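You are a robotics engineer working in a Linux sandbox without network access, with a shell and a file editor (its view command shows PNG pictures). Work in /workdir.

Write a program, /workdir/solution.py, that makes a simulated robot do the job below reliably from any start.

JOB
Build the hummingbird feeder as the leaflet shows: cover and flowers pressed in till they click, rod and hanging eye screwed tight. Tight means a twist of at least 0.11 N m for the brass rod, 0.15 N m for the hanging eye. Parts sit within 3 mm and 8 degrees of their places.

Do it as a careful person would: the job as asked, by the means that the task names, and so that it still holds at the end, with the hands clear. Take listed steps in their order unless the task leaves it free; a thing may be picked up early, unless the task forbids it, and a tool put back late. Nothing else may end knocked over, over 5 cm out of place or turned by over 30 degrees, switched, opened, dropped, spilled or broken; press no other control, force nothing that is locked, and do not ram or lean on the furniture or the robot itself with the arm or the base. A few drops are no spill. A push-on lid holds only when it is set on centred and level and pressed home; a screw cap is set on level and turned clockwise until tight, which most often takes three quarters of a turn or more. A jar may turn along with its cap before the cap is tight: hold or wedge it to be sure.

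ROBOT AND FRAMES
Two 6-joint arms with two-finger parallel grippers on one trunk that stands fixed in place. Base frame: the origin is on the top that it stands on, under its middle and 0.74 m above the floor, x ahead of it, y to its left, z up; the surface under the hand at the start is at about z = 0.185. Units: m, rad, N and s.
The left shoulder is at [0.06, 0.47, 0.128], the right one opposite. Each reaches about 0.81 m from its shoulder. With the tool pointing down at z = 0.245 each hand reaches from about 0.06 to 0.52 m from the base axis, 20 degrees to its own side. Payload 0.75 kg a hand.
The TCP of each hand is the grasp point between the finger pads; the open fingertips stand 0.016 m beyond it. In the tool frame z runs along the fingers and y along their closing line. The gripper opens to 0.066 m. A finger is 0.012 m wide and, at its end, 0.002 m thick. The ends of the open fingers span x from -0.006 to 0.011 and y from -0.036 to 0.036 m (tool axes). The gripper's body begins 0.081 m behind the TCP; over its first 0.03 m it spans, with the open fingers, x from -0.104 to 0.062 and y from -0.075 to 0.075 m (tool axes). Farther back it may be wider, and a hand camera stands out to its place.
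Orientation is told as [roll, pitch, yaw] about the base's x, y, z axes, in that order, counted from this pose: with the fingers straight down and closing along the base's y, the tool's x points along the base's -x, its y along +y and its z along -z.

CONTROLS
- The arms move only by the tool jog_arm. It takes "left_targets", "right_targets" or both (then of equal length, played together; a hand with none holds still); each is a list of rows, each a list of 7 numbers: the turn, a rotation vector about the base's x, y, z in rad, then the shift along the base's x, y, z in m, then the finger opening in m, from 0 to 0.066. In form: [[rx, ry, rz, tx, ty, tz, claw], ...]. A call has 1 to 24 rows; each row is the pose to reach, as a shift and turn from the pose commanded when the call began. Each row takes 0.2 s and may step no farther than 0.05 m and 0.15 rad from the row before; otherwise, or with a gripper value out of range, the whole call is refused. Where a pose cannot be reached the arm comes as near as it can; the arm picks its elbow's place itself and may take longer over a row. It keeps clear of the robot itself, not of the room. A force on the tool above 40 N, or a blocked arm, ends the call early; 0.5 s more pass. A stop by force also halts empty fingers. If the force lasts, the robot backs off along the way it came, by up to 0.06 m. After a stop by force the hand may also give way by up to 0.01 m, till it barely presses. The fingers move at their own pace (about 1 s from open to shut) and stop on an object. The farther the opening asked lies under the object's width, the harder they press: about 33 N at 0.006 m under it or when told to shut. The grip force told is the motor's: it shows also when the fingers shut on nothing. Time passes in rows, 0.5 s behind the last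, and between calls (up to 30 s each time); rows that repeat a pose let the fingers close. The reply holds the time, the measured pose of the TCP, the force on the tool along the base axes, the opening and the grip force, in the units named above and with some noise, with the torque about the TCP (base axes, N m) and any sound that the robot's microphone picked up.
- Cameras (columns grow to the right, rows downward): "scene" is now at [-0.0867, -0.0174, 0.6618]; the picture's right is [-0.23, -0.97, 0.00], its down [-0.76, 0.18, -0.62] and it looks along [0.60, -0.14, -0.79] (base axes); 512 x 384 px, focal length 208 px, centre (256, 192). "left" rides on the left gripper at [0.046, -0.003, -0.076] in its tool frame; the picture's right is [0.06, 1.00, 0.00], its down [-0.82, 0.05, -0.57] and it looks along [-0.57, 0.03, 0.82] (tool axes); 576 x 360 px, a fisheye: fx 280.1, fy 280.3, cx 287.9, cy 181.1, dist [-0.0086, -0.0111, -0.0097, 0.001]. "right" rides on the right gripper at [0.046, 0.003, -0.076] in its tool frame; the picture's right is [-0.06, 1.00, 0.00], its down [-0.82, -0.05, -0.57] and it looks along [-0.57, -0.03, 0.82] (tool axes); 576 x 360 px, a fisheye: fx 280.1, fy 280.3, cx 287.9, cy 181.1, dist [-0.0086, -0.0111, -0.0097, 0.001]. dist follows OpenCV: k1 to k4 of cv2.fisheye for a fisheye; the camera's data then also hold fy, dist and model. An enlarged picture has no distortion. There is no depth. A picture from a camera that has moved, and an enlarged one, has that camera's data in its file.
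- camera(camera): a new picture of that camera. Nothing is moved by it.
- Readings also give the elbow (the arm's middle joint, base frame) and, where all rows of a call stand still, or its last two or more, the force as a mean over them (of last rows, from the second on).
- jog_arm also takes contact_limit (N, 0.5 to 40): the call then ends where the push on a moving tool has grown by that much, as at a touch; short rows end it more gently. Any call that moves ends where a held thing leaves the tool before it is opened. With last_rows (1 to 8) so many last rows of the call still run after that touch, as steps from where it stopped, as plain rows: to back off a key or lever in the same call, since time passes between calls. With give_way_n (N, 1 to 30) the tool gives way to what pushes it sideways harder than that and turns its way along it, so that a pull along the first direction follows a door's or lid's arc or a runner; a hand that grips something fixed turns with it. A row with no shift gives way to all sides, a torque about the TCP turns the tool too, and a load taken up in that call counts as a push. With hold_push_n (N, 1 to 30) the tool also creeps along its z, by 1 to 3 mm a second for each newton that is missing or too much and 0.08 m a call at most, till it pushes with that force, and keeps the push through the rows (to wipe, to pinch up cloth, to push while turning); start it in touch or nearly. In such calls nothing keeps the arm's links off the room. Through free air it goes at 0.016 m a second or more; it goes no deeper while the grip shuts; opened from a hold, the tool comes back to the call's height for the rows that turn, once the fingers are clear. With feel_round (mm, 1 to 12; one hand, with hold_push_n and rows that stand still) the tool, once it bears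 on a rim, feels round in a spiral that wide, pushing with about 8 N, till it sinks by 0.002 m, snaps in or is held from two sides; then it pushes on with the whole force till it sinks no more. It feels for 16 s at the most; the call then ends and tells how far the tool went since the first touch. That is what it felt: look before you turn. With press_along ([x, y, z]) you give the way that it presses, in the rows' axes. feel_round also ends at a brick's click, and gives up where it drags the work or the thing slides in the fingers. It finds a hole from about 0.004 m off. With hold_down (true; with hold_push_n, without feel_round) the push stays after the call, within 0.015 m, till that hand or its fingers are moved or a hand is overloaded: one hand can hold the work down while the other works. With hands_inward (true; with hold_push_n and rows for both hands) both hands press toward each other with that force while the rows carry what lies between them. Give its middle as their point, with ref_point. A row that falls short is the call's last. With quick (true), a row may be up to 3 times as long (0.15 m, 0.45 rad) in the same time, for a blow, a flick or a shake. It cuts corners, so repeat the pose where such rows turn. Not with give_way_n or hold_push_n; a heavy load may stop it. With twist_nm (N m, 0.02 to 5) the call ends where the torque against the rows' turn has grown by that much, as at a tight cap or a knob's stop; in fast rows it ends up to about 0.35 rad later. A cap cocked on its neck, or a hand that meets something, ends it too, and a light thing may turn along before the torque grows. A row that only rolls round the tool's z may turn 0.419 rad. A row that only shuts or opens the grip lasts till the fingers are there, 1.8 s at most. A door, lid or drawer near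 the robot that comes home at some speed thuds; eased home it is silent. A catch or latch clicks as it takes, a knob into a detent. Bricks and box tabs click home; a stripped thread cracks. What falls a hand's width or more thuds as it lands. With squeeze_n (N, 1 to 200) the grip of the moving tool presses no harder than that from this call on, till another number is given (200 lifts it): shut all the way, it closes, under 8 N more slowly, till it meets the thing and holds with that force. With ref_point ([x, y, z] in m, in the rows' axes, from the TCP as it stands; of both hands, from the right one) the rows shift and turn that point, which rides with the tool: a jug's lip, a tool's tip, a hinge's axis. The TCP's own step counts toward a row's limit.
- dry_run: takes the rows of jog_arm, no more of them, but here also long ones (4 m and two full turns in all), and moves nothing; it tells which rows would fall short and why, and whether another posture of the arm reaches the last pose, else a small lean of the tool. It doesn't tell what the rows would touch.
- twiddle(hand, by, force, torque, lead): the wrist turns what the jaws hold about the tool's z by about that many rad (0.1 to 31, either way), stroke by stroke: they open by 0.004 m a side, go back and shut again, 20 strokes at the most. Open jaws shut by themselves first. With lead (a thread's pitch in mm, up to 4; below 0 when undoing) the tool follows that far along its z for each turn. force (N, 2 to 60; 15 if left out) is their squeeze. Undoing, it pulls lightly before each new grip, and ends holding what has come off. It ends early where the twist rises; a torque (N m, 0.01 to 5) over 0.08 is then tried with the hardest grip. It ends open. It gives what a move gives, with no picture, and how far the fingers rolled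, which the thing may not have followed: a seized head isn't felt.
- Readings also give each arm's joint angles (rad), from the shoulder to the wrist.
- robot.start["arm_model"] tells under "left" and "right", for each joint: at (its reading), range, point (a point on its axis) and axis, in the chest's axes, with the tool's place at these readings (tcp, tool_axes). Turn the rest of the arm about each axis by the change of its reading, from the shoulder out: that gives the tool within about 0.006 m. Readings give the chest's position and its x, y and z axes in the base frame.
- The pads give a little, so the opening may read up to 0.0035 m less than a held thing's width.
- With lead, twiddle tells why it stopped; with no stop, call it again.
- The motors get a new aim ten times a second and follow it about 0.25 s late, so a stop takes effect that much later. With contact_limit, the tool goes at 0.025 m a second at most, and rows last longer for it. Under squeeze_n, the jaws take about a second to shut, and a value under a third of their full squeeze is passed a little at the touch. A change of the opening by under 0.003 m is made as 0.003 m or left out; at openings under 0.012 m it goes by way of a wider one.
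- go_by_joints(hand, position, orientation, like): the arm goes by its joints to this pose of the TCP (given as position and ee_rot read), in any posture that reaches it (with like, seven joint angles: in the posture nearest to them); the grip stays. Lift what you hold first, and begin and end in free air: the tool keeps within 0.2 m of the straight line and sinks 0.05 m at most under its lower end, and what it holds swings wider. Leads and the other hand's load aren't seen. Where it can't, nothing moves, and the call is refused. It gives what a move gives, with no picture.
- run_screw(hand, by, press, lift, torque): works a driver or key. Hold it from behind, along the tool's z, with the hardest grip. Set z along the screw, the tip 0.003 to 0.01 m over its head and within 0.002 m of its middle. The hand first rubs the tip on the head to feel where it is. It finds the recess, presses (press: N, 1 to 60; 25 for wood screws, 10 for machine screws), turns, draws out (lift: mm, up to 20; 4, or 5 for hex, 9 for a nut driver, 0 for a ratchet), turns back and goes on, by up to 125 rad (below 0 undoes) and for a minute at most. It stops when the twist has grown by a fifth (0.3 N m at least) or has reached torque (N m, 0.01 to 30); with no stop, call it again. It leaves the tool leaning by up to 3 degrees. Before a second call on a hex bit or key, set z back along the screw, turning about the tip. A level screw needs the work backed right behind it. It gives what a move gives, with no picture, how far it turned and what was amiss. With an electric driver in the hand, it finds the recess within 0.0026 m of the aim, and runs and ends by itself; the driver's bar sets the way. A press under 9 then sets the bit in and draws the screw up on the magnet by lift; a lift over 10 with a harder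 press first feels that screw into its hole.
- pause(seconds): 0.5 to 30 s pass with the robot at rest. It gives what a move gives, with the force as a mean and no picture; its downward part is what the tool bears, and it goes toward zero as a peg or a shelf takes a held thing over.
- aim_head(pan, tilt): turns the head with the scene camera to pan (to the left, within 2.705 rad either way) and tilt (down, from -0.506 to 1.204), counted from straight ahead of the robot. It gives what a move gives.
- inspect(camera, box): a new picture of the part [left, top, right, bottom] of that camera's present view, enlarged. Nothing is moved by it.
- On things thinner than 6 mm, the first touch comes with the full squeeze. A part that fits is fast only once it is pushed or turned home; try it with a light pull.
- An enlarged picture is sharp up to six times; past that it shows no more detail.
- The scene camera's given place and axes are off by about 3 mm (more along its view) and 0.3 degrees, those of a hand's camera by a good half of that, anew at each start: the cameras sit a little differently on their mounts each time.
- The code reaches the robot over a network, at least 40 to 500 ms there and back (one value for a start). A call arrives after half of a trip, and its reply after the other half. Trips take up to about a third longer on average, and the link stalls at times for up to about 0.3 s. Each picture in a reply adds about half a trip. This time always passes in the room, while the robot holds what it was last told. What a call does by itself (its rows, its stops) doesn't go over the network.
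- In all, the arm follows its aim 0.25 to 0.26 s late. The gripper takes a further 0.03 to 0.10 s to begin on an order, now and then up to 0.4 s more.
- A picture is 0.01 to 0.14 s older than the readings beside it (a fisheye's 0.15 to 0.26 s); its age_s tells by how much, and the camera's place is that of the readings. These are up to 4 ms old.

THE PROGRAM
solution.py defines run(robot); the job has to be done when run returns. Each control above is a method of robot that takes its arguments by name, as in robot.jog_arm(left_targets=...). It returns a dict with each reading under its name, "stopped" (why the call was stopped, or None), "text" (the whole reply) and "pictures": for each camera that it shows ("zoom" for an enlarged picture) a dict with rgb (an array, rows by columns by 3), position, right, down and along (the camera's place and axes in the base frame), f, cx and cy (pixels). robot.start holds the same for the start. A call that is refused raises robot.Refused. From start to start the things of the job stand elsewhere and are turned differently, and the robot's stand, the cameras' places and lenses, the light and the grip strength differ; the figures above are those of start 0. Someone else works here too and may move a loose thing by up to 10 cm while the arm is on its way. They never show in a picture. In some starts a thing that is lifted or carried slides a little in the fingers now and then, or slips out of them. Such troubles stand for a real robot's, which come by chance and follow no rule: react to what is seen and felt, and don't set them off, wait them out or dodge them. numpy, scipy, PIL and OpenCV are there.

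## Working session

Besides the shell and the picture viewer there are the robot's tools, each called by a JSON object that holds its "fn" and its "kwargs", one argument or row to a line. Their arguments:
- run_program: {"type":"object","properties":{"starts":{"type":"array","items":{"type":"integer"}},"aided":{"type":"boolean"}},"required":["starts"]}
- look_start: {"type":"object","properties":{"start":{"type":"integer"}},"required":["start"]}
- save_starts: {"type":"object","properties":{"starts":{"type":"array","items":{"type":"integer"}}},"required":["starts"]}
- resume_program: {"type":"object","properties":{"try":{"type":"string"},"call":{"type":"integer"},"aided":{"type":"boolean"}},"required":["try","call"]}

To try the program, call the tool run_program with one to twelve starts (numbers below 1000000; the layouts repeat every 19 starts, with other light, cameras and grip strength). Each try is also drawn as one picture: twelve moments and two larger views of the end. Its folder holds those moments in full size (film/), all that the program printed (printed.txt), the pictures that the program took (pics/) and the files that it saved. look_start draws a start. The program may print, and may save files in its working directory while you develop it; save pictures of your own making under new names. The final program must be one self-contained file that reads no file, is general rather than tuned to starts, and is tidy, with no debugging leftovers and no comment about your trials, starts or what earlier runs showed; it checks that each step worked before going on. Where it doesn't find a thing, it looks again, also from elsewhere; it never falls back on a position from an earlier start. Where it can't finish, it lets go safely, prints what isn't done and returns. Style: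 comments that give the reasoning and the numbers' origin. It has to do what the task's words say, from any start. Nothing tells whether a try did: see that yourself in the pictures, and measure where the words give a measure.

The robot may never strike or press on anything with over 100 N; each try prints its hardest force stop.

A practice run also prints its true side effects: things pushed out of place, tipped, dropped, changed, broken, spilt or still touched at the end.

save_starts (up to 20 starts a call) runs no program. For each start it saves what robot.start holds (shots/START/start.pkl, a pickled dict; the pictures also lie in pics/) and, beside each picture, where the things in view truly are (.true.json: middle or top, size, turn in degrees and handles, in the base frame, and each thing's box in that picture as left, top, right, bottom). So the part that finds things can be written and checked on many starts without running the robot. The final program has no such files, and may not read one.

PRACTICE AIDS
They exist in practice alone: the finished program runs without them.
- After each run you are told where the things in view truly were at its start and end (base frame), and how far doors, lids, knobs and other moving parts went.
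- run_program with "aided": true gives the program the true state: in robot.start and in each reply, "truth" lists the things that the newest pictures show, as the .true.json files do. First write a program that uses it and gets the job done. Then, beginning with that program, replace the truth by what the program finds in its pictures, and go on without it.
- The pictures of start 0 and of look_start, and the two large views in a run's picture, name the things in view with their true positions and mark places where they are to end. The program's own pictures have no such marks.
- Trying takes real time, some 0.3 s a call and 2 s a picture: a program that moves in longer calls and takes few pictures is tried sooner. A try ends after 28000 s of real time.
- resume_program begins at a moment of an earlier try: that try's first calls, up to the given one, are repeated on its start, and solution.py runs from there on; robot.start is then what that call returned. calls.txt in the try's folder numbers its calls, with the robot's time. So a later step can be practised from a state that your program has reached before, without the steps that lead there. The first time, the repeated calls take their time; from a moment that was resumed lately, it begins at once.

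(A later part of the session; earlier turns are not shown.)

View /workdir/tmp/a.png

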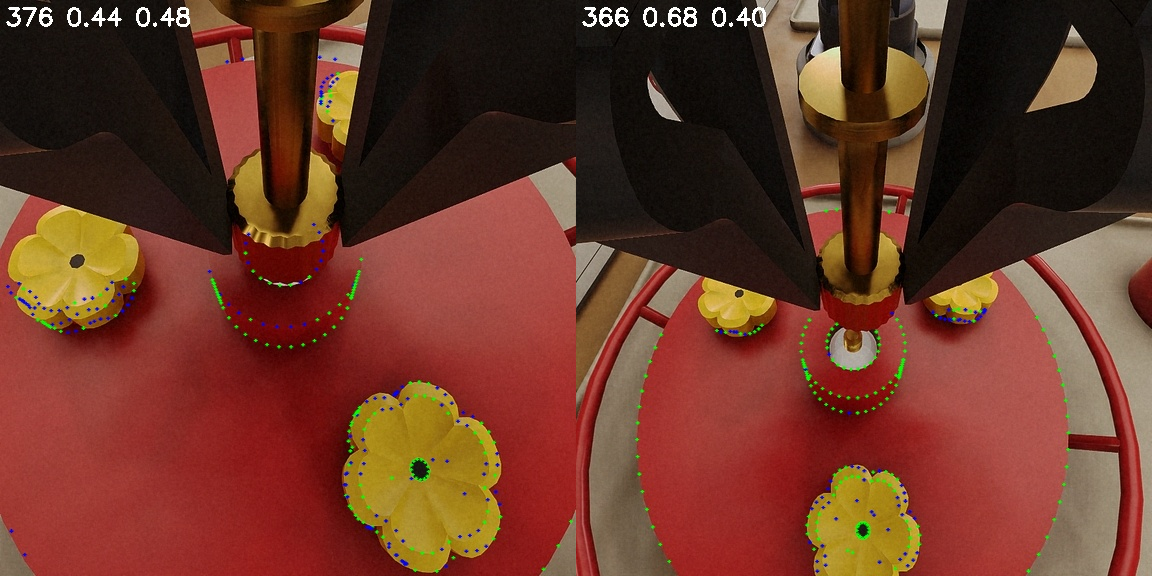

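```bash
cd /workdir && wc -l src/*.py && cat src/e_job.py
```

```text
   104 src/a_core.py
   412 src/b_vision.py
   292 src/c_arm.py
   449 src/d_bench.py
   107 src/debug.py
    27 src/drop.py
     1 src/dropA.py
     1 src/dropB.py
   556 src/e_job.py
    39 src/full.py
    33 src/t1.py
    39 src/t10.py
    24 src/t11.py
    13 src/t12.py
    23 src/t13.py
    21 src/t14.py
    11 src/t15.py
    10 src/t16.py
    41 src/t2.py
    17 src/t3.py
    29 src/t4.py
    21 src/t5.py
    24 src/t6.py
    21 src/t7.py
    16 src/t8.py
    19 src/t9.py
    13 src/t_noise.py
    21 src/t_servo.py
    17 src/t_survey.py
  2401 total


# ----------------------------------------------------------------------------------------------
# The job, in the leaflet's order.
# ----------------------------------------------------------------------------------------------

# Where the parts' feet end up: ring and cover in the basin's frame, the others in the cover's.
SEATS = {RING: (0, 0, 6.7), COVER: (0, 0, 28), ROD: (0, 0, 30), MOAT: (0, 0, 99.7), EYE: (0, 0, 125.7)}
FLOWER_SEATS = [(x, y, 4.5) for x, y in PORTS]
# How far above its seat a part first meets what it goes onto or into.
MEETS = {RING: 30, COVER: 25, FLOWER: 9.5, ROD: 7, MOAT: 26, EYE: 7.8}
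HOVER = 19
# After a miss the aim is varied (tool's x, y): first along the camera's view, where it sees worst.
# The steps are about what a bore's chamfer takes up; every second attempt at a step doubles them.
ASIDE = 1.2 * np.array([(0, 0, 0), (1, 0, 0), (-1, 0, 0), (0, 1, 0), (0, -1, 0)])
PITCH = 1.0
EMPTY = 0.7  # Empty fingers read 0, and on the eye's 4.3 mm wire they read at least 0.8.
ATTEMPTS = 8
# How far above its seat a nut rests on the start of its thread.
THREADS = {ROD: 6.2, EYE: 3.9}
# What the task calls tight, and 0.05 N m more for the wrist's friction. The pads slip at about 0.27 N m.
TWISTS = {ROD: 0.16, EYE: 0.20}


class Job(Bench):
    def __init__(self, robot):
        super().__init__(robot)
        self.basin, self.ring, self.cover = self.parts[:3]
        self.rooms = {}
        self.done = 0

    def steps(self):
        rod, eye = self.part(ROD), self.part(EYE)
        return [("find the parts", self.find_parts), ("calibrate the arms", self.calibrate),
                ("put on the perch ring", self.put_ring), ("press on the cover", self.press_cover),
                *(("press in a flower", lambda seat=seat: self.press_flower(seat)) for seat in FLOWER_SEATS),
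                ("set the rod on", lambda: self.start_thread(rod)), ("screw the rod tight", lambda: self.screw(rod)),
                ("put on the moat cup", self.put_moat),
                ("set the eye on", lambda: self.start_thread(eye)), ("screw the eye tight", lambda: self.screw(eye))]

    def work(self):
        for name, step in self.steps()[self.done:]:
            trouble = None
            for self.attempt in range(ATTEMPTS):
                try:
                    if trouble:
                        self.recover(getattr(trouble, "lost", None))
                    step()
                    break
                except Exception as error:  # Whatever it is, the hands must get clear and let go.
                    print(f"Trying to {name}: {error}.")
                    trouble = error
            else:
                return
            self.done += 1

    # ---- Getting ready ----

    def find_parts(self):
        for arm in self.arms:
            # Straight up first: a hand may begin low over a side table.
            arm.jump(shifted(arm.tool, UP * max(10, 290 - arm.tool[2, 3])))
            self.park(arm)
        self.find_middle()
        self.search_by_head()
        self.find_leaflet()

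    def calibrate(self):
        for part in (self.ring, self.cover):
            arm = self.arm_for(part.place)
            if min(self.view(arm, part).match, self.look(arm, part, 5).match) < GOOD and self.attempt < 2:
                raise Trouble(f"the {part.shape.name} doesn't show clearly")
            self.rooms[part.shape] = part.place
        self.search_by_hands()
        # Both arms work on the basin. Between ring and cover the table is free and in good reach.
        # The trays leave 40 mm to spare there; half of that goes to the arm with more to do.
        x, y, _ = (self.ring.place + self.cover.place) / 2
        y = np.clip(y + 20 * np.sign(self.cover.place[1] - y), self.basin.place[1] - 25, self.basin.place[1] + 25)
        self.rooms[BASIN] = np.array([x - 25, y, 0])

    def arm_for(self, place, part=None):
        """The nearer arm, unless the other holds the part already."""
        return min(self.arms, key=lambda arm: (not part or arm.held is not part, arm.distance_to(place)))

    def busy(self, but):
        return any(arm.held not in (None, but) for arm in self.arms)

    def draw_basin_near(self):
        arm, spot = self.arm_for(self.basin.place, self.basin), self.rooms[BASIN]
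        farthest, best = (max(arm.distance_to(place) for arm in self.arms) for place in (self.basin.place, spot))
        wanted = arm.held or lean_of(self.basin.pose) > 2 * DEG or farthest > max(best + 25, 550)
        if wanted and not self.busy(self.basin):
            self.set_aside(arm, self.basin, pose(spot))

    def move_feeder(self, toward, reach):
        """Takes the feeder to where the ring or the cover lay, if it stands beyond this reach of the
        arm there, and gives that arm. From the other tray it is handed over by way of the middle."""
        room, feeder = self.rooms[toward], self.cover
        arm = self.arm_for(room)
        if self.busy(feeder):
            return arm
        if self.other(arm).held or arm.distance_to(feeder.place) > arm.distance_to(self.rooms[BASIN]) + 60:
            self.stand_feeder(self.other(arm), self.rooms[BASIN])
        far = arm.distance_to(feeder.place) > max(reach, arm.distance_to(room) + 40)
        if arm.held or far or lean_of(feeder.pose) > 2 * DEG:
            self.stand_feeder(arm, room)
        return arm

    def strays(self, room, gap=0):
        """The loose small parts that the feeder would land on there, or that lie fallen within a gap of it."""
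        return [part for part in self.known if part.shape in FALLEN and not part.base
                and norm((part.middle - room)[:2]) - RING.radius
                < (part.shape.size + gap if lean_of(part.pose) > 0.1 else part.shape.radius + 3)]

    def stand_feeder(self, arm, room):
        """Strays are stood elsewhere first. For a fallen one, the tilted hand needs about 100 mm."""
        for _ in range(6):
            if arm.held or not self.strays(room, 100):
                return self.set_aside(arm, self.cover, pose(room + SEATS[COVER]))
            part = self.strays(room, 100)[0]
            self.view(self.arm_for(part.place), part)
            if part in self.strays(room, 100):
                self.turn_up(self.arm_for(part.place), part)
        raise Trouble("there is no room for the feeder")

    def make_way(self, part):
        """If the feeder may be what keeps the hands from a small part, it changes between tray and middle."""
        tray = self.rooms[COVER if part.shape is FLOWER else RING]
        room = max(tray, self.rooms[BASIN], key=lambda room: norm(room - self.cover.place))
        if part in self.strays(self.cover.place, 100) and not self.strays(room):
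            self.set_aside(self.arm_for(tray), self.cover, pose(room + SEATS[COVER]))

    def ready_to_screw(self):
        """Screwing takes an upright hand, which reaches less far. So the feeder goes onto the rod's tray."""
        return self.move_feeder(RING, 0)

    # ---- Carrying ----

    def take(self, arm, part, seat, rise):
        """Picks a part up so that it can be put on the seat."""
        for _ in range(5):
            if arm.held is part:
                return
            self.view(arm, part)
            # A part that lies flat goes to its seat only with the hand laid low, and then inexactly.
            hold = self.plan_hold(arm, part, part.pose, seat, rise) if lean_of(part.pose) < 70 * DEG else None
            if hold is None:
                self.turn_up(arm, part)
            else:
                self.grasp(arm, part, hold)
        raise Trouble(f"the {part.shape.name} won't lie so that it can be taken")

    def turn_up(self, arm, part):
        """Stands a small part on a free spot. If no hold allows that, as when it is upside down,
        it is first laid there so that one does."""
        shape = part.shape
        # The trays are 230 mm wide, so 190 mm out from their middles the table is bare.
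        beside = [self.rooms[wide] * (1, 1, 0) + (0, 190 * np.sign(self.rooms[wide][1]), 0) for wide in (RING, COVER)]
        spots = [spot for spot in (*beside, *self.rooms.values(), np.r_[part.middle[:2], lowest(shape, part.pose)])
                 if all(norm((other.middle - spot)[:2]) > other.shape.radius + shape.size
                        for other in self.known if other is not part)]
        ways = [(0, 0)] + [(90, aside) for aside in (135, -135, 90, -90, 180, 45, -45, 0)]
        for (lean, aside), spot in itertools.product(ways if shape in FALLEN else (), spots):
            place = laid(shape, arm.heading_to(spot) + aside * DEG, lean, spot)
            # It must do for a part that has rolled by half the step between two holds, too.
            onward = not lean or all(self.plan_hold(arm, part, spun(place, roll), pose(spot), 30) is not None
                                     for roll in (0, 7.5 * DEG))
            if onward and (hold := self.plan_hold(arm, part, part.pose, place, 30)) is not None:
                self.grasp(arm, part, hold)
                return self.set_aside(arm, part, place)
        # Beside the feeder, the attempts take turns in moving that and in moving the part.
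        if self.attempt % 2 and part in self.strays(self.cover.place, 100) or not self.pluck(arm, part, spots):
            self.make_way(part)
            raise Trouble(f"the {arm.side} hand has no way to hold the {shape.name}")

    def pluck(self, arm, part, spots):
        """Pinches a small part across its middle, however it lies, and leaves it on another spot.
        Tells whether there was room for that."""
        middle, floor, options = part.middle, lowest(part.shape, part.pose), []
        ways = [way for spot in spots if norm(way := spot - (*middle[:2], floor)) > 50]
        for heading, tilt, way in itertools.product(np.arange(0, 360, 15) * DEG, np.arange(-3, 4) / 4, ways):
            axes = tool_axes(heading, tilt)
            across = (carry(part.pose, part.shape.points) - middle) @ axes[:, 1]
            tool = pose(middle + axes @ (0, (across.min() + across.max()) / 2, -12), axes)
            tools, opening = [tool, shifted(tool, UP * 20), shifted(tool, way)], np.ptp(across) + 14
            if (opening < OPEN and all(map(arm.reaches, tools))
                    and self.clearance(arm, tools, opening, part, min(floor, 0)) > 1.5):
                options.append((sum(map(arm.strain, tools)) + abs(tilt) + opening / 20, tool, way, opening))
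        if part.shape not in FALLEN or not options:
            return False
        _, tool, way, opening = min(options, key=lambda option: option[0])
        self.travel(arm, shifted(tool, UP * 30))
        self.look(arm, part, 8)
        tool, arm.opening = shifted(tool, part.middle - middle), opening
        arm.move(shifted(tool, UP * 24), 30)
        arm.move(tool, 40, touching=True)
        arm.settle(tool)
        arm.grip, arm.source = inverse(arm.tool) @ part.pose, part.pose
        arm.shut()
        if arm.width < EMPTY:
            raise Trouble(f"the fingers didn't shut on the {part.shape.name}", part)
        arm.held = part
        self.travel(arm, shifted(tool, way + UP * 25), 120)
        self.let_down(arm, shifted(part.pose, way))
        return True

    def set_aside(self, arm, part, place):
        self.take(arm, part, place, 30)
        self.put_down(arm, spun(place, self.placing(arm, part, place, inverse(arm.grip), 30)[1] or 0))
        self.look(arm, part, 8, afresh=True)

    def put_down(self, arm, place):
        self.travel(arm, shifted(place, UP * 25) @ inverse(arm.grip), 120)
        self.check_grip(arm)
        self.let_down(arm, place)

    def let_down(self, arm, place):
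        """Heights are some mm off from one posture to another, so the hand sinks on till it is held up."""
        arm.move(place @ inverse(arm.grip), 30, touching=True)
        for _ in range(2):
            before = arm.tool[2, 3]
            arm.dip(6)
            if before - arm.tool[2, 3] < 3:
                break
        self.release(arm)
        self.back_off(arm)

    def back_off(self, arm, by=40):
        arm.move(arm.within_reach(shifted(arm.tool, UP * by)), 60)

    def bring(self, arm, target, seat, aside, blind=None):
        """Lines the held part up over its seat, and sinks it 5 mm past where it meets the work.
        That last stretch is an arc about the shoulder, so it starts from the same arc."""
        part, meets = arm.held, UP * MEETS[arm.held.shape]
        spin = self.placing(arm, part, target.pose @ pose(seat), inverse(arm.grip), meets[2] + HOVER)[1]
        if spin is None:
            raise Trouble(f"the {arm.side} hand can't reach the {part.shape.name}'s seat")

        def hover():
            joints = arm.backward(spun(target.pose @ pose(seat + meets), spin) @ inverse(arm.grip))
            joints[1] += HOVER / arm.rates(joints)[2, 1]
            return arm.forward(joints)

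        for _ in range(3):
            if norm(difference(arm.tool, hover())[0][:2]) > 15 or not arm.in_step:
                self.travel(arm, hover())
            else:
                arm.move(hover(), 40)
            middle = (carry(arm.tool @ arm.grip, part.shape.middle) + carry(target.pose, seat)) / 2
            picture = self.zoom(arm, middle, 1.1 * part.shape.size)
            self.check_grip(arm, picture)
            if blind:
                blind()
            else:
                target.pose = upright(self.measure(target, picture, 20, (15, 4, 0.02)).pose)
            # What is left must be little enough for the wrist to make up without much lean.
            shift, vector = difference(arm.tool, hover())
            if norm(shift[:2]) < 4.5 and shift[2] < 7 and norm(vector[:2]) < 2 * DEG:
                break
        arm.aim(arm.grip[:3, 3] - aside * (1 + self.attempt % 2), carry(target.pose, seat + meets), 0.35)
        arm.dip(5 - self.lacking(arm, target, seat + meets)[2])

    def lacking(self, arm, target, seat):
        """The way from the held part's foot to a seat."""
        return carry(target.pose, seat) - (arm.tool @ arm.grip)[:3, 3]

    def lower(self, arm, target, seat):
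        """Lowers the held part till it is nearly seated, or held up. A step of 9 mm can't press
        with more than about 9 N."""
        while (way := self.lacking(arm, target, seat))[2] < -2.5:
            step, before = min(-way[2], 9), arm.tool[2, 3]
            arc = arm.rates(arm.joints)[:3, 1]
            if way[2] > -24 and norm(way - arc * way[2] / arc[2]) < 2:
                arm.dip(step)
            else:
                arm.move(shifted(arm.tool, (*way[:2], -step)), 20, touching=True)
            if before - arm.tool[2, 3] < 0.3 * step and way[2] < -5:
                arm.wiggle()
            if before - arm.tool[2, 3] < 0.3 * step:
                break

    def insert(self, arm, target, seat, blind=None):
        """Gets the held part down on its seat. Where it is held up, it is lined up afresh."""
        arm.clicked = False
        for aside in ASIDE:
            self.bring(arm, target, seat, aside, blind)
            self.lower(arm, target, seat)
            # A part that is held up may have slid or swung in the fingers instead of stopping them.
            self.check_grip(arm)
            lacking = self.lacking(arm, target, seat)[2]
            if lacking > -5:
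                return
            arm.relax()
            self.back_off(arm, MEETS[arm.held.shape] + HOVER + lacking)
        raise Trouble(f"the {arm.held.shape.name} doesn't go down", target)

    def check_seat(self, arm, part, target, seat):
        """Measures a part and what it sits on in one picture."""
        picture = self.zoom(arm, part.middle, 1.1 * part.shape.size)
        part.pose = self.measure(part, picture, 6, (4, 4, 0.03)).pose
        base = self.measure(target, picture, 6, (4, 4, 0.01)).pose
        local = inverse(base) @ part.pose
        if norm(local[:3, 3] - seat) > 3 or lean_of(local) > 5 * DEG:
            raise Trouble(f"the {part.shape.name} isn't on its seat")
        target.pose = upright(base)

    # ---- Assembling ----

    def put_loosely(self, arm, part, target):
        seat = SEATS[part.shape]
        if not arm.held and norm(part.place - carry(target.pose, seat)) < 15:
            self.view(arm, part)
        if arm.held or norm(part.place - carry(target.pose, seat)) > 5:
            self.take(arm, part, target.pose @ pose(seat), MEETS[part.shape] + HOVER)
            self.insert(arm, target, seat)
            self.release(arm)
            self.back_off(arm, 30)
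        self.check_seat(arm, part, target, seat)
        part.ride(target, seat, part.shape is MOAT)

    def put_ring(self):
        self.draw_basin_near()
        self.put_loosely(self.arm_for(self.rooms[RING]), self.ring, self.basin)

    def put_moat(self):
        self.put_loosely(self.ready_to_screw(), self.part(MOAT), self.cover)

    def press_home(self, arm, part):
        """Push fits take up to 25 N, and the reading may hold 10 N of friction besides."""
        arm.press(36)
        arm.relax()
        if not arm.clicked:
            raise Trouble(f"the {part.shape.name} didn't click")

    def press_cover(self):
        """The cover hides the basin from the hand that holds it. So that hand measures the basin
        first, and the head sees that the ring round it has stayed since."""
        arm, seat = self.arm_for(self.rooms[COVER]), SEATS[COVER]
        if arm.held is self.cover or norm((self.cover.place - self.basin.place)[:2]) < 180:
            self.set_aside(arm, self.cover, pose(self.rooms[COVER]))
        self.draw_basin_near()
        self.view(arm, self.basin)
        self.look(arm, self.basin, 5)

        def ring_by_head():
            # Held to its height, so that both fits are off by the same.
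            return self.measure(self.ring, self.zoom(None, self.ring.middle, 130), 20, (15, 0.02, 0.0002)).pose[:2, 3]

        def check_basin():
            if norm(ring_by_head() - before) > 2:
                raise Trouble("the basin has been moved", self.basin)

        before = ring_by_head()
        self.take(arm, self.cover, self.basin.pose @ pose(seat), 45)
        self.insert(arm, self.basin, seat, check_basin)
        self.press_home(arm, self.cover)
        self.release(arm)
        self.back_off(arm, 30)
        self.rooms[BASIN] = self.basin.place
        for part in (self.ring, self.basin):
            part.ride(self.cover, (0, 0, SEATS.get(part.shape, (0, 0, 0))[2] - seat[2]))

    def press_flower(self, seat):
        loose = [part for part in self.parts if part.shape is FLOWER and not part.base]
        # The far ports lie 24 mm farther than the middle, and from 630 mm on the hand has to lie low.
        arm = self.move_feeder(COVER, 600)
        if not arm.held and (len(loose) == 3 or self.attempt):
            # The cover's round boss may have rolled in the fingers, and a held flower hides its port.
            self.view(arm, self.cover)
        # One that stands in this port without having clicked goes first, a fallen one last.
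        port = self.cover.pose @ pose(seat)
        flower = arm.held or min(loose, key=lambda part: (norm(part.place - port[:3, 3]) > 15,
                                                          round(lean_of(part.pose), 1), part.place[1]))
        self.take(arm, flower, port, 28)
        self.insert(arm, self.cover, seat)
        self.release(arm)
        if not arm.clicked:
            # A pinch can slide off the petals under the push, so the shut fingers' ends press on the
            # flower's middle, 20 mm above its foot. A tilted hand meets it with their lower corner.
            corner, top = (2 - np.clip(30 * arm.tool[2, 0], -4.5, 4.5), 0, 16), carry(flower.pose, UP * 20)
            arm.move(shifted(arm.tool, top + UP * 13 - carry(arm.tool, corner)), 40)
            arm.shut()
            arm.aim(corner, top, 0.6)
            arm.dip(carry(arm.tool, corner)[2] - top[2])
            self.press_home(arm, flower)
        self.back_off(arm, 30)
        flower.ride(self.cover, seat, fast=True)

    def caught(self, arm):
        """A light pull. If the thread has caught the held nut, the feeder comes along."""
        before, height = self.cover.pose, arm.tool[2, 3]
        arm.dip(-11, touching=False)
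        risen = arm.tool[2, 3] - height
        self.cover.pose = shifted(before, UP * risen / 2)
        picture = self.zoom(arm, (arm.tool @ arm.grip)[:3, 3] - UP * 20, 60)
        sight = self.sight_of(self.cover, picture, 8, (4, 6, 0.02))
        self.cover.pose = before
        if self.expect(self.cover, sight).pose[2, 3] - before[2, 3] < risen / 2:
            return False
        arm.dip(risen + 1)
        return True

    def start_thread(self, part):
        arm, seat = self.ready_to_screw(), SEATS[part.shape]
        start = seat + UP * THREADS[part.shape]
        if not arm.held and norm(part.place - carry(self.cover.pose, start)) < 4:
            return part.ride(self.cover, start)
        self.take(arm, part, self.cover.pose @ pose(seat), 28)
        for aside in ASIDE:
            self.bring(arm, self.cover, seat, aside)
            arm.dip(max(1, 4 - self.lacking(arm, self.cover, start)[2]))
            arm.twist(arm.grip[:3, 3], 0.5, 5)
            if self.caught(arm):
                self.release(arm)
                return part.ride(self.cover, start)
        raise Trouble(f"the thread doesn't catch the {part.shape.name}")

    def turn_nut(self, arm, part, end, force):
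        """One stroke. Tells whether the nut is tight: the twist rose, and at once rose again or rolled
        the nut out of the fingers, which takes more still. That drags the feeder, so the second try is short."""
        stops = 0
        while stops == 1 or stops == 0 and arm.joints[5] < end - 0.15:
            arm.bear(force)
            before = arm.joints[5]
            to = min(before + 0.45, HIGHEST[5]) if stops else end
            stopped = arm.roll(to, 0.1, PITCH, twist_nm=TWISTS[part.shape])
            by = arm.joints[5] - before
            part.local = shifted(spun(part.local, -by), -UP * PITCH * by / (2 * np.pi))
            part.local[2, 3] = max(part.local[2, 3], SEATS[part.shape][2])
            rose = "torque" in stopped
            if not shut_on(arm, part):
                if rose or stops:
                    return True
                raise Trouble(f"the {part.shape.name} has left the fingers")
            if stopped and not rose:
                raise Trouble(f"the {arm.side} arm was stopped: {stopped}")
            stops = stops + 1 if rose else 0
        return stops == 2

    def find_spin(self, arm, part):
        """After a slip the eye's ring may stand otherwise than the fingers left it. Its place is kept,
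        as the count of turns tells its height better than a picture does."""
        self.face(arm, part.middle, 140)
        picture = self.zoom(arm, part.middle, 60)
        sight = self.sight_of(part, picture, 20, (10, 4, 0.02), guesses=spins(part.shape, part.pose))
        if sight.match > LIKELY:
            part.pose = pose(part.place, upright(sight.pose)[:3, :3])

    def screw(self, part):
        """Turns a nut with the wrist, stroke by stroke, bearing down so that the feeder stays put."""
        if not part.base:
            self.start_thread(part)
        arm, seat = self.ready_to_screw(), SEATS[part.shape]
        if self.attempt and part.shape is EYE:
            self.find_spin(arm, part)
        height = HOLDS[part.shape][1] + 16
        # The eye's ring must pass between the fingers, so it is gripped anew each half turn.
        end, stroke = (1.6, np.pi) if part.shape is EYE else (2.55, 5.3)
        axis, force = part.place, 15
        for count in range(20):
            angle = end - stroke
            if part.shape is EYE:
                angle = (arm.heading_to(axis) - heading_of(part.pose) + 2.8) % np.pi - 2.8
            axes, arm.opening = tool_axes(arm.heading_to(axis) - angle, 0), 46
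            if count:
                arm.roll(angle)
            else:
                tool = pose(part.place + UP * (height + 5), axes)
                if norm(arm.tool[:3, 3] - tool[:3, 3]) > 25 or arm.tool[2, 2] > -0.95:
                    self.travel(arm, tool)
                arm.follow(arm.swing(arm.tool, tool, 40))
            # The feeder may have turned along, but the nut stands as the fingers left it.
            spin, before = part.pose[:3, :3], self.cover.pose
            picture = self.zoom(arm, part.place, 60)
            self.cover.pose = upright(self.measure(self.cover, picture, 12, (8, 3, 0.01), any_spin=True).pose)
            part.pose = pose(part.place, spin)
            if norm(difference(before, self.cover.pose)[1]) > 10 * DEG:
                force = min(force + 4, 27)
            # The fingers draw the feeder back to one axis; following it would let it wander off.
            if norm((part.place - axis)[:2]) > 3.5:
                axis = part.place
            arm.settle(pose((*axis[:2], part.place[2] + height), axes))
            arm.shut()
            if not shut_on(arm, part):
                loose = part.local[2, 3] > seat[2] + THREADS[part.shape] - 0.4
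                raise Trouble(f"the fingers didn't shut on the {part.shape.name}", part if loose else self.cover)
            tight = self.turn_nut(arm, part, end, force)
            # The hand has slid down a little: onto the rod's top, or into the moat cup.
            arm.relax(32)
            arm.move(shifted(arm.tool, UP * max(3, part.place[2] + height + 4 - arm.tool[2, 3])), 30)
            if not arm.in_step:
                arm.jump(shifted(arm.tool, UP * 2))
            if tight and part.local[2, 3] > seat[2] + 1.5:
                raise Trouble(f"the {part.shape.name} binds before it is down")
            if tight:
                return part.ride(self.cover, seat, fast=part.shape is ROD)
        raise Trouble(f"the {part.shape.name} doesn't get tight")

    # ---- Troubles ----

    def get_clear(self, arm, keep):
        """Takes a hand away from the work. What it holds waits over where it came from, if it may
        be kept and still sits well in the fingers; else it is put back there."""
        arm.relax()
        part = arm.held
        if part and arm.width < EMPTY:
            arm.held = None
            self.lose(part)
        if not arm.held:
            arm.relax(max(arm.width + 16, 46))
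        if arm.tool[2, 3] < 240:
            self.back_off(arm)
        if arm.held:
            self.travel(arm, shifted(arm.source, UP * 30) @ inverse(arm.grip), 120)
            try:
                self.check_grip(arm)
            except Trouble:
                keep = False
            if keep:
                return
            self.let_down(arm, arm.source)
            self.lose(part)
        self.park(arm)

    def lose(self, part):
        while part.base and (part.fast or part.shape is BASIN):
            part = part.base
        part.local, part.base = part.pose, None
        if part not in self.missing and all(arm.held is not part for arm in self.arms):
            self.missing.append(part)

    def recover(self, lost):
        for arm in self.arms:
            self.get_clear(arm, keep=self.attempt < 3 and not self.missing)
        if lost:
            self.lose(lost)
        if self.middle is not None:
            self.search_by_head()
            for part in [part for part in self.missing if part.seen]:
                self.look_again(part)
            self.search_by_hands()

    def finish(self):
        for arm in self.arms:
            try:
                self.get_clear(arm, keep=False)
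            except Exception as error:
                print(f"The {arm.side} hand can't get clear: {error}.")
        left = [name for name, _ in self.steps()[self.done:]]
        print("Not done: " + "; ".join(left) + "." if left else "The feeder is built.")


def run(robot):
    job = Job(robot)
    job.work()
    job.finish()
```

```bash
cd /workdir && cat src/c_arm.py
```

```text
# ----------------------------------------------------------------------------------------------
# The arms. Joints here: waist, upper arm's elevation, elbow's bend, forearm roll, wrist pitch,
# wrist roll.
# ----------------------------------------------------------------------------------------------

OPEN = 66.0
WRIST_TO_TOOL = np.array([[0.0, 0, 1], [0, 1, 0], [-1, 0, 0]])
# A joint rests SAG short of its command under the arm's weight, and friction lets it stop up to
# SLACK to either side of that (rad): the middle and half the gap of where it stops coming from
# above and from below. The shoulder's grow with the wrist's reach, by the second row for each metre.
SAG = np.array([[0.0, -3, -5.5, 0, 0, 0], [0, 57, 0, 0, 0, 0]]) * 1e-3
SLACK = np.array([[2.5, 6, 7, 1.5, 2.8, 3], [0, 29, 0, 0, 0, 0]]) * 1e-3
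# N m a radian, from the torque readings while the tool is pressed on the table.
STIFFNESS = np.array([150.0, 300, 450, 63, 200, 30])
# The ranges of arm_model in these joints. The elbow stays bent and the wrist unstraightened,
# as the arm loses a freedom there.
LOWEST = np.array([-3.0, 0.17, 0.2, -2.9, 0.15, -3.0])
HIGHEST = np.array([3.0, 3.1, 2.85, 2.9, 2.17, 3.0])
# Kept free in plans, for the joints' offsets (up to 6 degrees) and for later corrections.
SPARE = np.array([0.1, 0.08, 0.28, 0.2, 0.12, 0.15])
# The robot holds a hand back from the arm's own foot. This outline is 6 mm wider than dry_run finds it,
# as commands lie that far off the readings.
FOOT = np.vstack([circle(np.interp(z, (10, 100, 145), (131, 121, 50)), z, count=60)[:, :3] for z in range(10, 146, 15)])
OPEN_HAND = gripper_blocks(OPEN)


class Arm:
    """One arm. Poses given to it and told by it are true ones, as far as it is calibrated."""

    def __init__(self, robot, side):
        self.robot, self.side = robot, side
        start = robot.start
        model = start["arm_model"][side]
        points = 1000 * np.array(model["point"] + [model["tcp"]])
        self.shoulder = points[1] + 1000 * np.array(start["chest position"])
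        self.links = [norm(points[b] - points[a]) for a, b in ((1, 3), (3, 5), (5, 7))]
        self.offset, self.bias = np.zeros(6), np.zeros(6)
        self.opening, self.in_step, self.board = OPEN, False, np.zeros((0, 3))
        self.held, self.grip, self.source, self.clicked = None, None, None, False
        self.take(start)
        self.command = self.joints
        self.mount = inverse(self.forward(self.joints)) @ camera_pose(start["pictures"][side])
        # The joints' zeros may each be some degrees off, but in such a way that the TCP is
        # only some millimetres off.
        rates = self.rates(np.array([0.0, 1.1, 1.3, 0.0, 1.3, 0.0]))[:3]
        self.certainty = np.diag(1 / (np.array([1.5, 1.5, 2, 3, 3, 3]) * DEG) ** 2) + rates.T @ rates / 4.0 ** 2

    def forward(self, joints):
        waist, upper, bend = joints[:3]
        angles = np.array([upper, upper - bend])
        out, up = self.links[:2] @ np.cos(angles), self.links[:2] @ np.sin(angles)
        axes = (Rotation.from_euler("ZY", [waist, bend - upper])
                * Rotation.from_euler("XYX", joints[3:])).as_matrix() @ WRIST_TO_TOOL
        return pose(self.shoulder + [out * np.cos(waist), out * np.sin(waist), up] + self.links[2] * axes[:, 2], axes)

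    def backward(self, tool):
        first, second, hand = self.links
        wrist = tool[:3, 3] - hand * tool[:3, 2] - self.shoulder
        waist = np.arctan2(wrist[1], wrist[0])
        bend = np.arccos(np.clip((wrist @ wrist - first ** 2 - second ** 2) / (2 * first * second), -1, 1))
        upper = (np.arctan2(wrist[2], norm(wrist[:2]))
                 + np.arctan2(second * np.sin(bend), first + second * np.cos(bend)))
        m = Rotation.from_euler("ZY", [waist, bend - upper]).as_matrix().T @ tool[:3, :3] @ WRIST_TO_TOOL.T
        return np.array([waist, upper, bend, np.arctan2(m[1, 0], -m[2, 0]),
                         np.arccos(np.clip(m[0, 0], -1, 1)), np.arctan2(m[0, 1], m[0, 2])])

    def rates(self, joints):
        """The tool's shift and turn for each radian of each joint."""
        here = self.forward(joints)
        return np.array([np.concatenate(difference(here, self.forward(joints + step)))
                         for step in 1e-6 * np.eye(6)]).T * 1e6

    def reaches(self, tool, spare=1.0):
        joints = self.backward(tool)
        return (np.all(joints - self.offset > LOWEST + spare * SPARE)
                and np.all(joints - self.offset < HIGHEST - spare * SPARE) and self.elbow_room(joints) > 15 * spare)

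    def elbow_room(self, joints):
        """The gap between the leaflet's board and the links, taken as rows of balls. The upper arm
        runs 0.2 rad above the line to the elbow and then hooks down to it."""
        upper, lower = joints[1], joints[1] - joints[2]
        above, to_elbow, onward = (np.array([np.cos(joints[0]) * np.cos(a), np.sin(joints[0]) * np.cos(a), np.sin(a)])
                                   for a in (upper + 0.2, upper, lower))
        lengths = np.linspace(0, 300, 11)
        elbow = self.shoulder + self.links[0] * to_elbow
        balls = np.vstack([self.shoulder + np.outer(lengths, above), elbow + np.outer(lengths, onward)])
        radii = np.r_[[35] * 11, 65, [45] * 10]
        return (np.linalg.norm(balls[:, None] - self.board, axis=2) - radii[:, None]).min(initial=1e3)

    def foot_room(self, tool):
        """The gap to the arm's own foot. The robot reckons with open fingers there, whatever they hold."""
        return min(block.gap(carry(inverse(tool), FOOT + self.shoulder * (1, 1, 0))) for block in OPEN_HAND)

    def strain(self, tool):
        """A cost for a rolled wrist and a stretched elbow, which make small moves inexact. With the
        elbow bent by under 0.65 rad, friction alone can read as the 40 N that stop a move."""
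        joints = self.backward(tool)
        return 4 * max(0, 0.9 - joints[2]) ** 2 + 0.3 * joints[3] ** 2 + 0.08 * joints[5] ** 2

    def within_reach(self, tool):
        """The pose, drawn toward the shoulder as far as needed."""
        for _ in range(60):
            if self.backward(tool)[2] > LOWEST[2] + 0.1:
                break
            tool = shifted(tool, 5 * unit((self.shoulder - tool[:3, 3]) * (1, 1, 0)))
        return tool

    def heading_to(self, place):
        return np.arctan2(place[1] - self.shoulder[1], place[0] - self.shoulder[0])

    def distance_to(self, place):
        return norm(place[:2] - self.shoulder[:2])

    @property
    def tool(self):
        return self.forward(self.joints + self.offset)

    def command_for(self, joints, way=0):
        """The command under which joints that turn this way stop at these readings."""
        reach = self.links[0] * np.cos(joints[1]) + self.links[1] * np.cos(joints[1] - joints[2])
        return joints + self.bias + (1, max(reach, 200) / 1000) @ (SAG + way * SLACK)

    def take(self, reply):
        """Takes over the readings of a reply."""
        axes = Rotation.from_euler("xyz", reply[self.side + "_ee_rot"]).as_matrix() @ FINGERS_DOWN
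        self.joints = self.backward(pose(1000 * np.array(reply[self.side + "_position"]), axes))
        self.width = 1000 * reply[self.side + "_gripper_width"]
        self.force = np.array(reply[self.side + "_contact_force"])
        self.clicked |= "snap" in reply["text"]
        self.reply = reply

    def calibrate(self, sight):
        """Learns the joints' offsets from a level part: it seems to lean as the camera does. One
        that leans far more than they can account for really does."""
        rows = self.rates(sight.picture.joints + self.offset)[3:5]
        errors = turn_between(sight.pose[:3, 2], UP)[:2]
        noise = 9 * sight.spread[3:5, 3:5] + np.eye(2) * (0.2 * DEG) ** 2
        # The offsets drift a little with posture and load, so old sights fade.
        spread = np.linalg.inv(self.certainty) + np.eye(6) * (0.02 * DEG) ** 2
        if errors @ np.linalg.solve(rows @ spread @ rows.T + noise, errors) > 25:
            return
        self.certainty = np.linalg.inv(spread) + rows.T @ np.linalg.solve(noise, rows)
        self.offset = self.offset + np.linalg.solve(self.certainty, rows.T @ np.linalg.solve(noise, errors))

    def jump(self, goal):
        """Rows count from the last command, which no reading tells, and which a stop of either
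        arm shifts. This move gives it outright. If it is refused, rows still do, only less exactly."""
        joints = self.backward(goal) - self.offset
        command = self.command_for(joints, np.sign(np.round(joints - self.joints, 2)))
        sent = self.forward(command)
        angles = Rotation.from_matrix(sent[:3, :3] @ FINGERS_DOWN).as_euler("xyz")
        try:
            self.take(self.robot.go_by_joints(hand=self.side, position=(sent[:3, 3] / 1000).tolist(),
                                              orientation=angles.tolist(),
                                              like=list(self.reply[self.side + "_joint angles"])))
            self.command, self.in_step = command, True
        except self.robot.Refused:
            self.move(goal)

    def send(self, commands, rest=0, **options):
        """Plays joint commands, and then so many rows at rest. Gives why it was stopped, if it was."""
        path = [self.command]
        for a, b in zip([self.command, *commands], commands):
            # A row may step 50 mm and 0.15 rad, or 0.419 rad if it only rolls.
            most = 0.135 if any((b - a)[:5]) else 0.4
            steps = [self.rates(joints) @ (b - a) for joints in (a, b)]
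            count = max(max(norm(step[:3]) / 45, norm(step[3:]) / most) for step in steps)
            path += list(np.linspace(a, b, int(count) + 2)[1:])
        path += path[-1:] * rest
        for first in range(0, len(path) - 1, 24):
            piece, rows = path[first:first + 25], []
            for joints in piece[1:]:
                shift, vector = difference(self.forward(piece[0]), self.forward(joints))
                rows.append([float(v) for v in (*vector, *shift / 1000, self.opening / 1000)])
            self.take(self.robot.jog_arm(**{self.side + "_targets": rows}, **options))
            self.command = piece[-1]
            # After rows that fell short, as after a stop, the next ones count from where the hand got to.
            if why := self.reply["stopped"] or "out of reach" in self.reply["text"] and "a pose is out of reach":
                self.command, self.in_step = self.joints, False
                return why
        return ""

    def follow(self, route, touching=False):
        """Runs through joint readings. A joint that is to turn gets its slack added at once, so
        that all set off together. One that isn't rests in the middle of it, where it stays put."""
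        ways = np.diff([self.joints, *route], axis=0)
        ways = np.sign(ways) * (abs(ways) > 2e-4)
        if why := self.send([self.command_for(joints, way) for joints, way in zip(route, ways)], 1):
            raise Trouble(f"the {self.side} arm was stopped: {why}")
        miss = (route[-1] - self.joints) * abs(ways[-1]) * (not touching)
        if self.in_step:
            # Each call lands some mrad off by chance, so only a share of the miss is believed.
            self.bias = self.bias + 0.2 * np.clip(miss, -0.01, 0.01)
        else:
            self.command = self.command - miss

    def line(self, start, goal, speed):
        """The joint readings, row by row, of a straight line at the speed in mm a second."""
        shift, vector = difference(start, goal)
        count = int(np.ceil(max(norm(shift) / (0.2 * speed), norm(vector) / 0.12) - 1e-3))
        return [self.backward(between(start, goal, (i + 1) / count)) - self.offset for i in range(count)]

    def swing(self, start, goal, speed):
        """The same for a move in which all joints turn evenly."""
        count = max(len(self.line(start, goal, speed)), 1)
        return list(np.linspace(self.backward(start), self.backward(goal), count + 1)[1:] - self.offset)

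    def move(self, goal, speed=120.0, touching=False):
        self.follow(self.line(self.tool, goal, speed) or [self.joints], touching)

    def steer(self, point, target):
        """The turns of shoulder, forearm and wrist that take a point of the tool to the target.
        The shoulder gives the height, the other two the place; they have the least slack."""
        step, free = np.zeros(6), [1, 3, 4]
        for _ in range(2):
            joints = self.joints + self.offset + step
            tool, rates = self.forward(joints), self.rates(joints)[:, free]
            rates = rates[:3] + np.cross(rates[3:].T, tool[:3, :3] @ point).T
            step[free] += np.linalg.lstsq(rates, target - carry(tool, point), rcond=0.02)[0]
        return step

    def aim(self, point, target, within):
        """Trims the wrist till the shoulder alone would take the point to the target."""
        for _ in range(5):
            step = self.steer(point, target) * (0, 0, 0, 1, 1, 0)
            step *= np.linalg.norm(self.rates(self.joints)[:2] * step, axis=0) > within
            if not any(step):
                break
            self.follow([self.joints + step])

    def dip(self, by, touching=True):
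        """Sinks by the shoulder alone. If that is held up, no other joint runs on sideways."""
        step = np.array([0, -by / self.rates(self.joints)[2, 1], 0, 0, 0, 0])
        self.follow([self.joints + step * share for share in np.linspace(0, 1, int(abs(by) / 5) + 2)[1:]], touching)

    def settle(self, goal, within=0.6):
        """Corrects by the readings till the TCP is at the goal. A dip lands 2 mm off by chance."""
        for _ in range(2):
            shift, vector = difference(self.tool, goal)
            if norm(shift[:2]) > 4 or norm(vector) > 1.5 * DEG:
                self.move(goal, 40)
        for _ in range(5):
            self.aim(np.zeros(3), goal[:3, 3], within)
            if abs(self.tool[2, 3] - goal[2, 3]) < 1.6:
                break
            self.dip(0.8 * (self.tool[2, 3] - goal[2, 3]), touching=False)

    def wiggle(self):
        """Shakes the fingers 2.5 mm to and fro, each way twice, and goes on pressing as before."""
        self.send([self.command + 0.012 * way * np.eye(6)[joint] for joint in (3, 4) for way in (1, 0, -1, 0) * 2], 1)

    def bearing(self, force):
        """How far the soft joints' commands must lie ahead to bear straight down with a force."""
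        return -force * self.rates(self.joints)[2] / 1000 / STIFFNESS

    def bear(self, force):
        """The reading holds the joints' friction too, which fades over some seconds of pressing."""
        for _ in range(5):
            if self.force[2] > force - 3:
                break
            self.send([self.command + self.bearing(min(force - self.force[2], 9))], 1)

    def press(self, most, step=4.0):
        """Presses harder and harder, till something clicks or the force is reached."""
        for _ in range(int(1.6 * most / step)):
            if self.clicked or self.force[2] > most or self.send([self.command + self.bearing(step)], 2):
                break

    def roll(self, to, step=0.39, sink=0.0, **options):
        """Turns the wrist alone, by steps of so many rad a row, sinking that many mm a turn."""
        by = to - self.command[5]
        change = np.linalg.solve(self.rates(self.joints), [0, 0, -sink * by / (2 * np.pi), 0, 0, 0])
        change[5] = by
        shares = np.linspace(0, 1, int(abs(by) / step) + 2)[1:]
        return self.send(list(self.command + np.outer(shares, change)), 1, **options)

    def twist(self, point, by, force):
        """Turns clockwise about the vertical through a point of the tool, bearing down."""
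        route = [self.backward(turned(self.tool, -UP * a, carry(self.tool, point))) - self.offset
                 for a in np.linspace(0, by, 7)[1:]]
        self.follow([joints + self.bearing(force) for joints in route], touching=True)

    def relax(self, opening=None):
        """Takes back whatever the command lies beyond a touch. Fingers that open meanwhile neither
        slide down what they held nor lift it."""
        self.opening = min(opening or self.opening, OPEN)
        self.send(list(np.linspace(self.command, self.command_for(self.joints), 4)[1:]), 3 if opening else 1)

    def shut(self):
        self.opening = 0.0
        self.send([self.command], 2)
```

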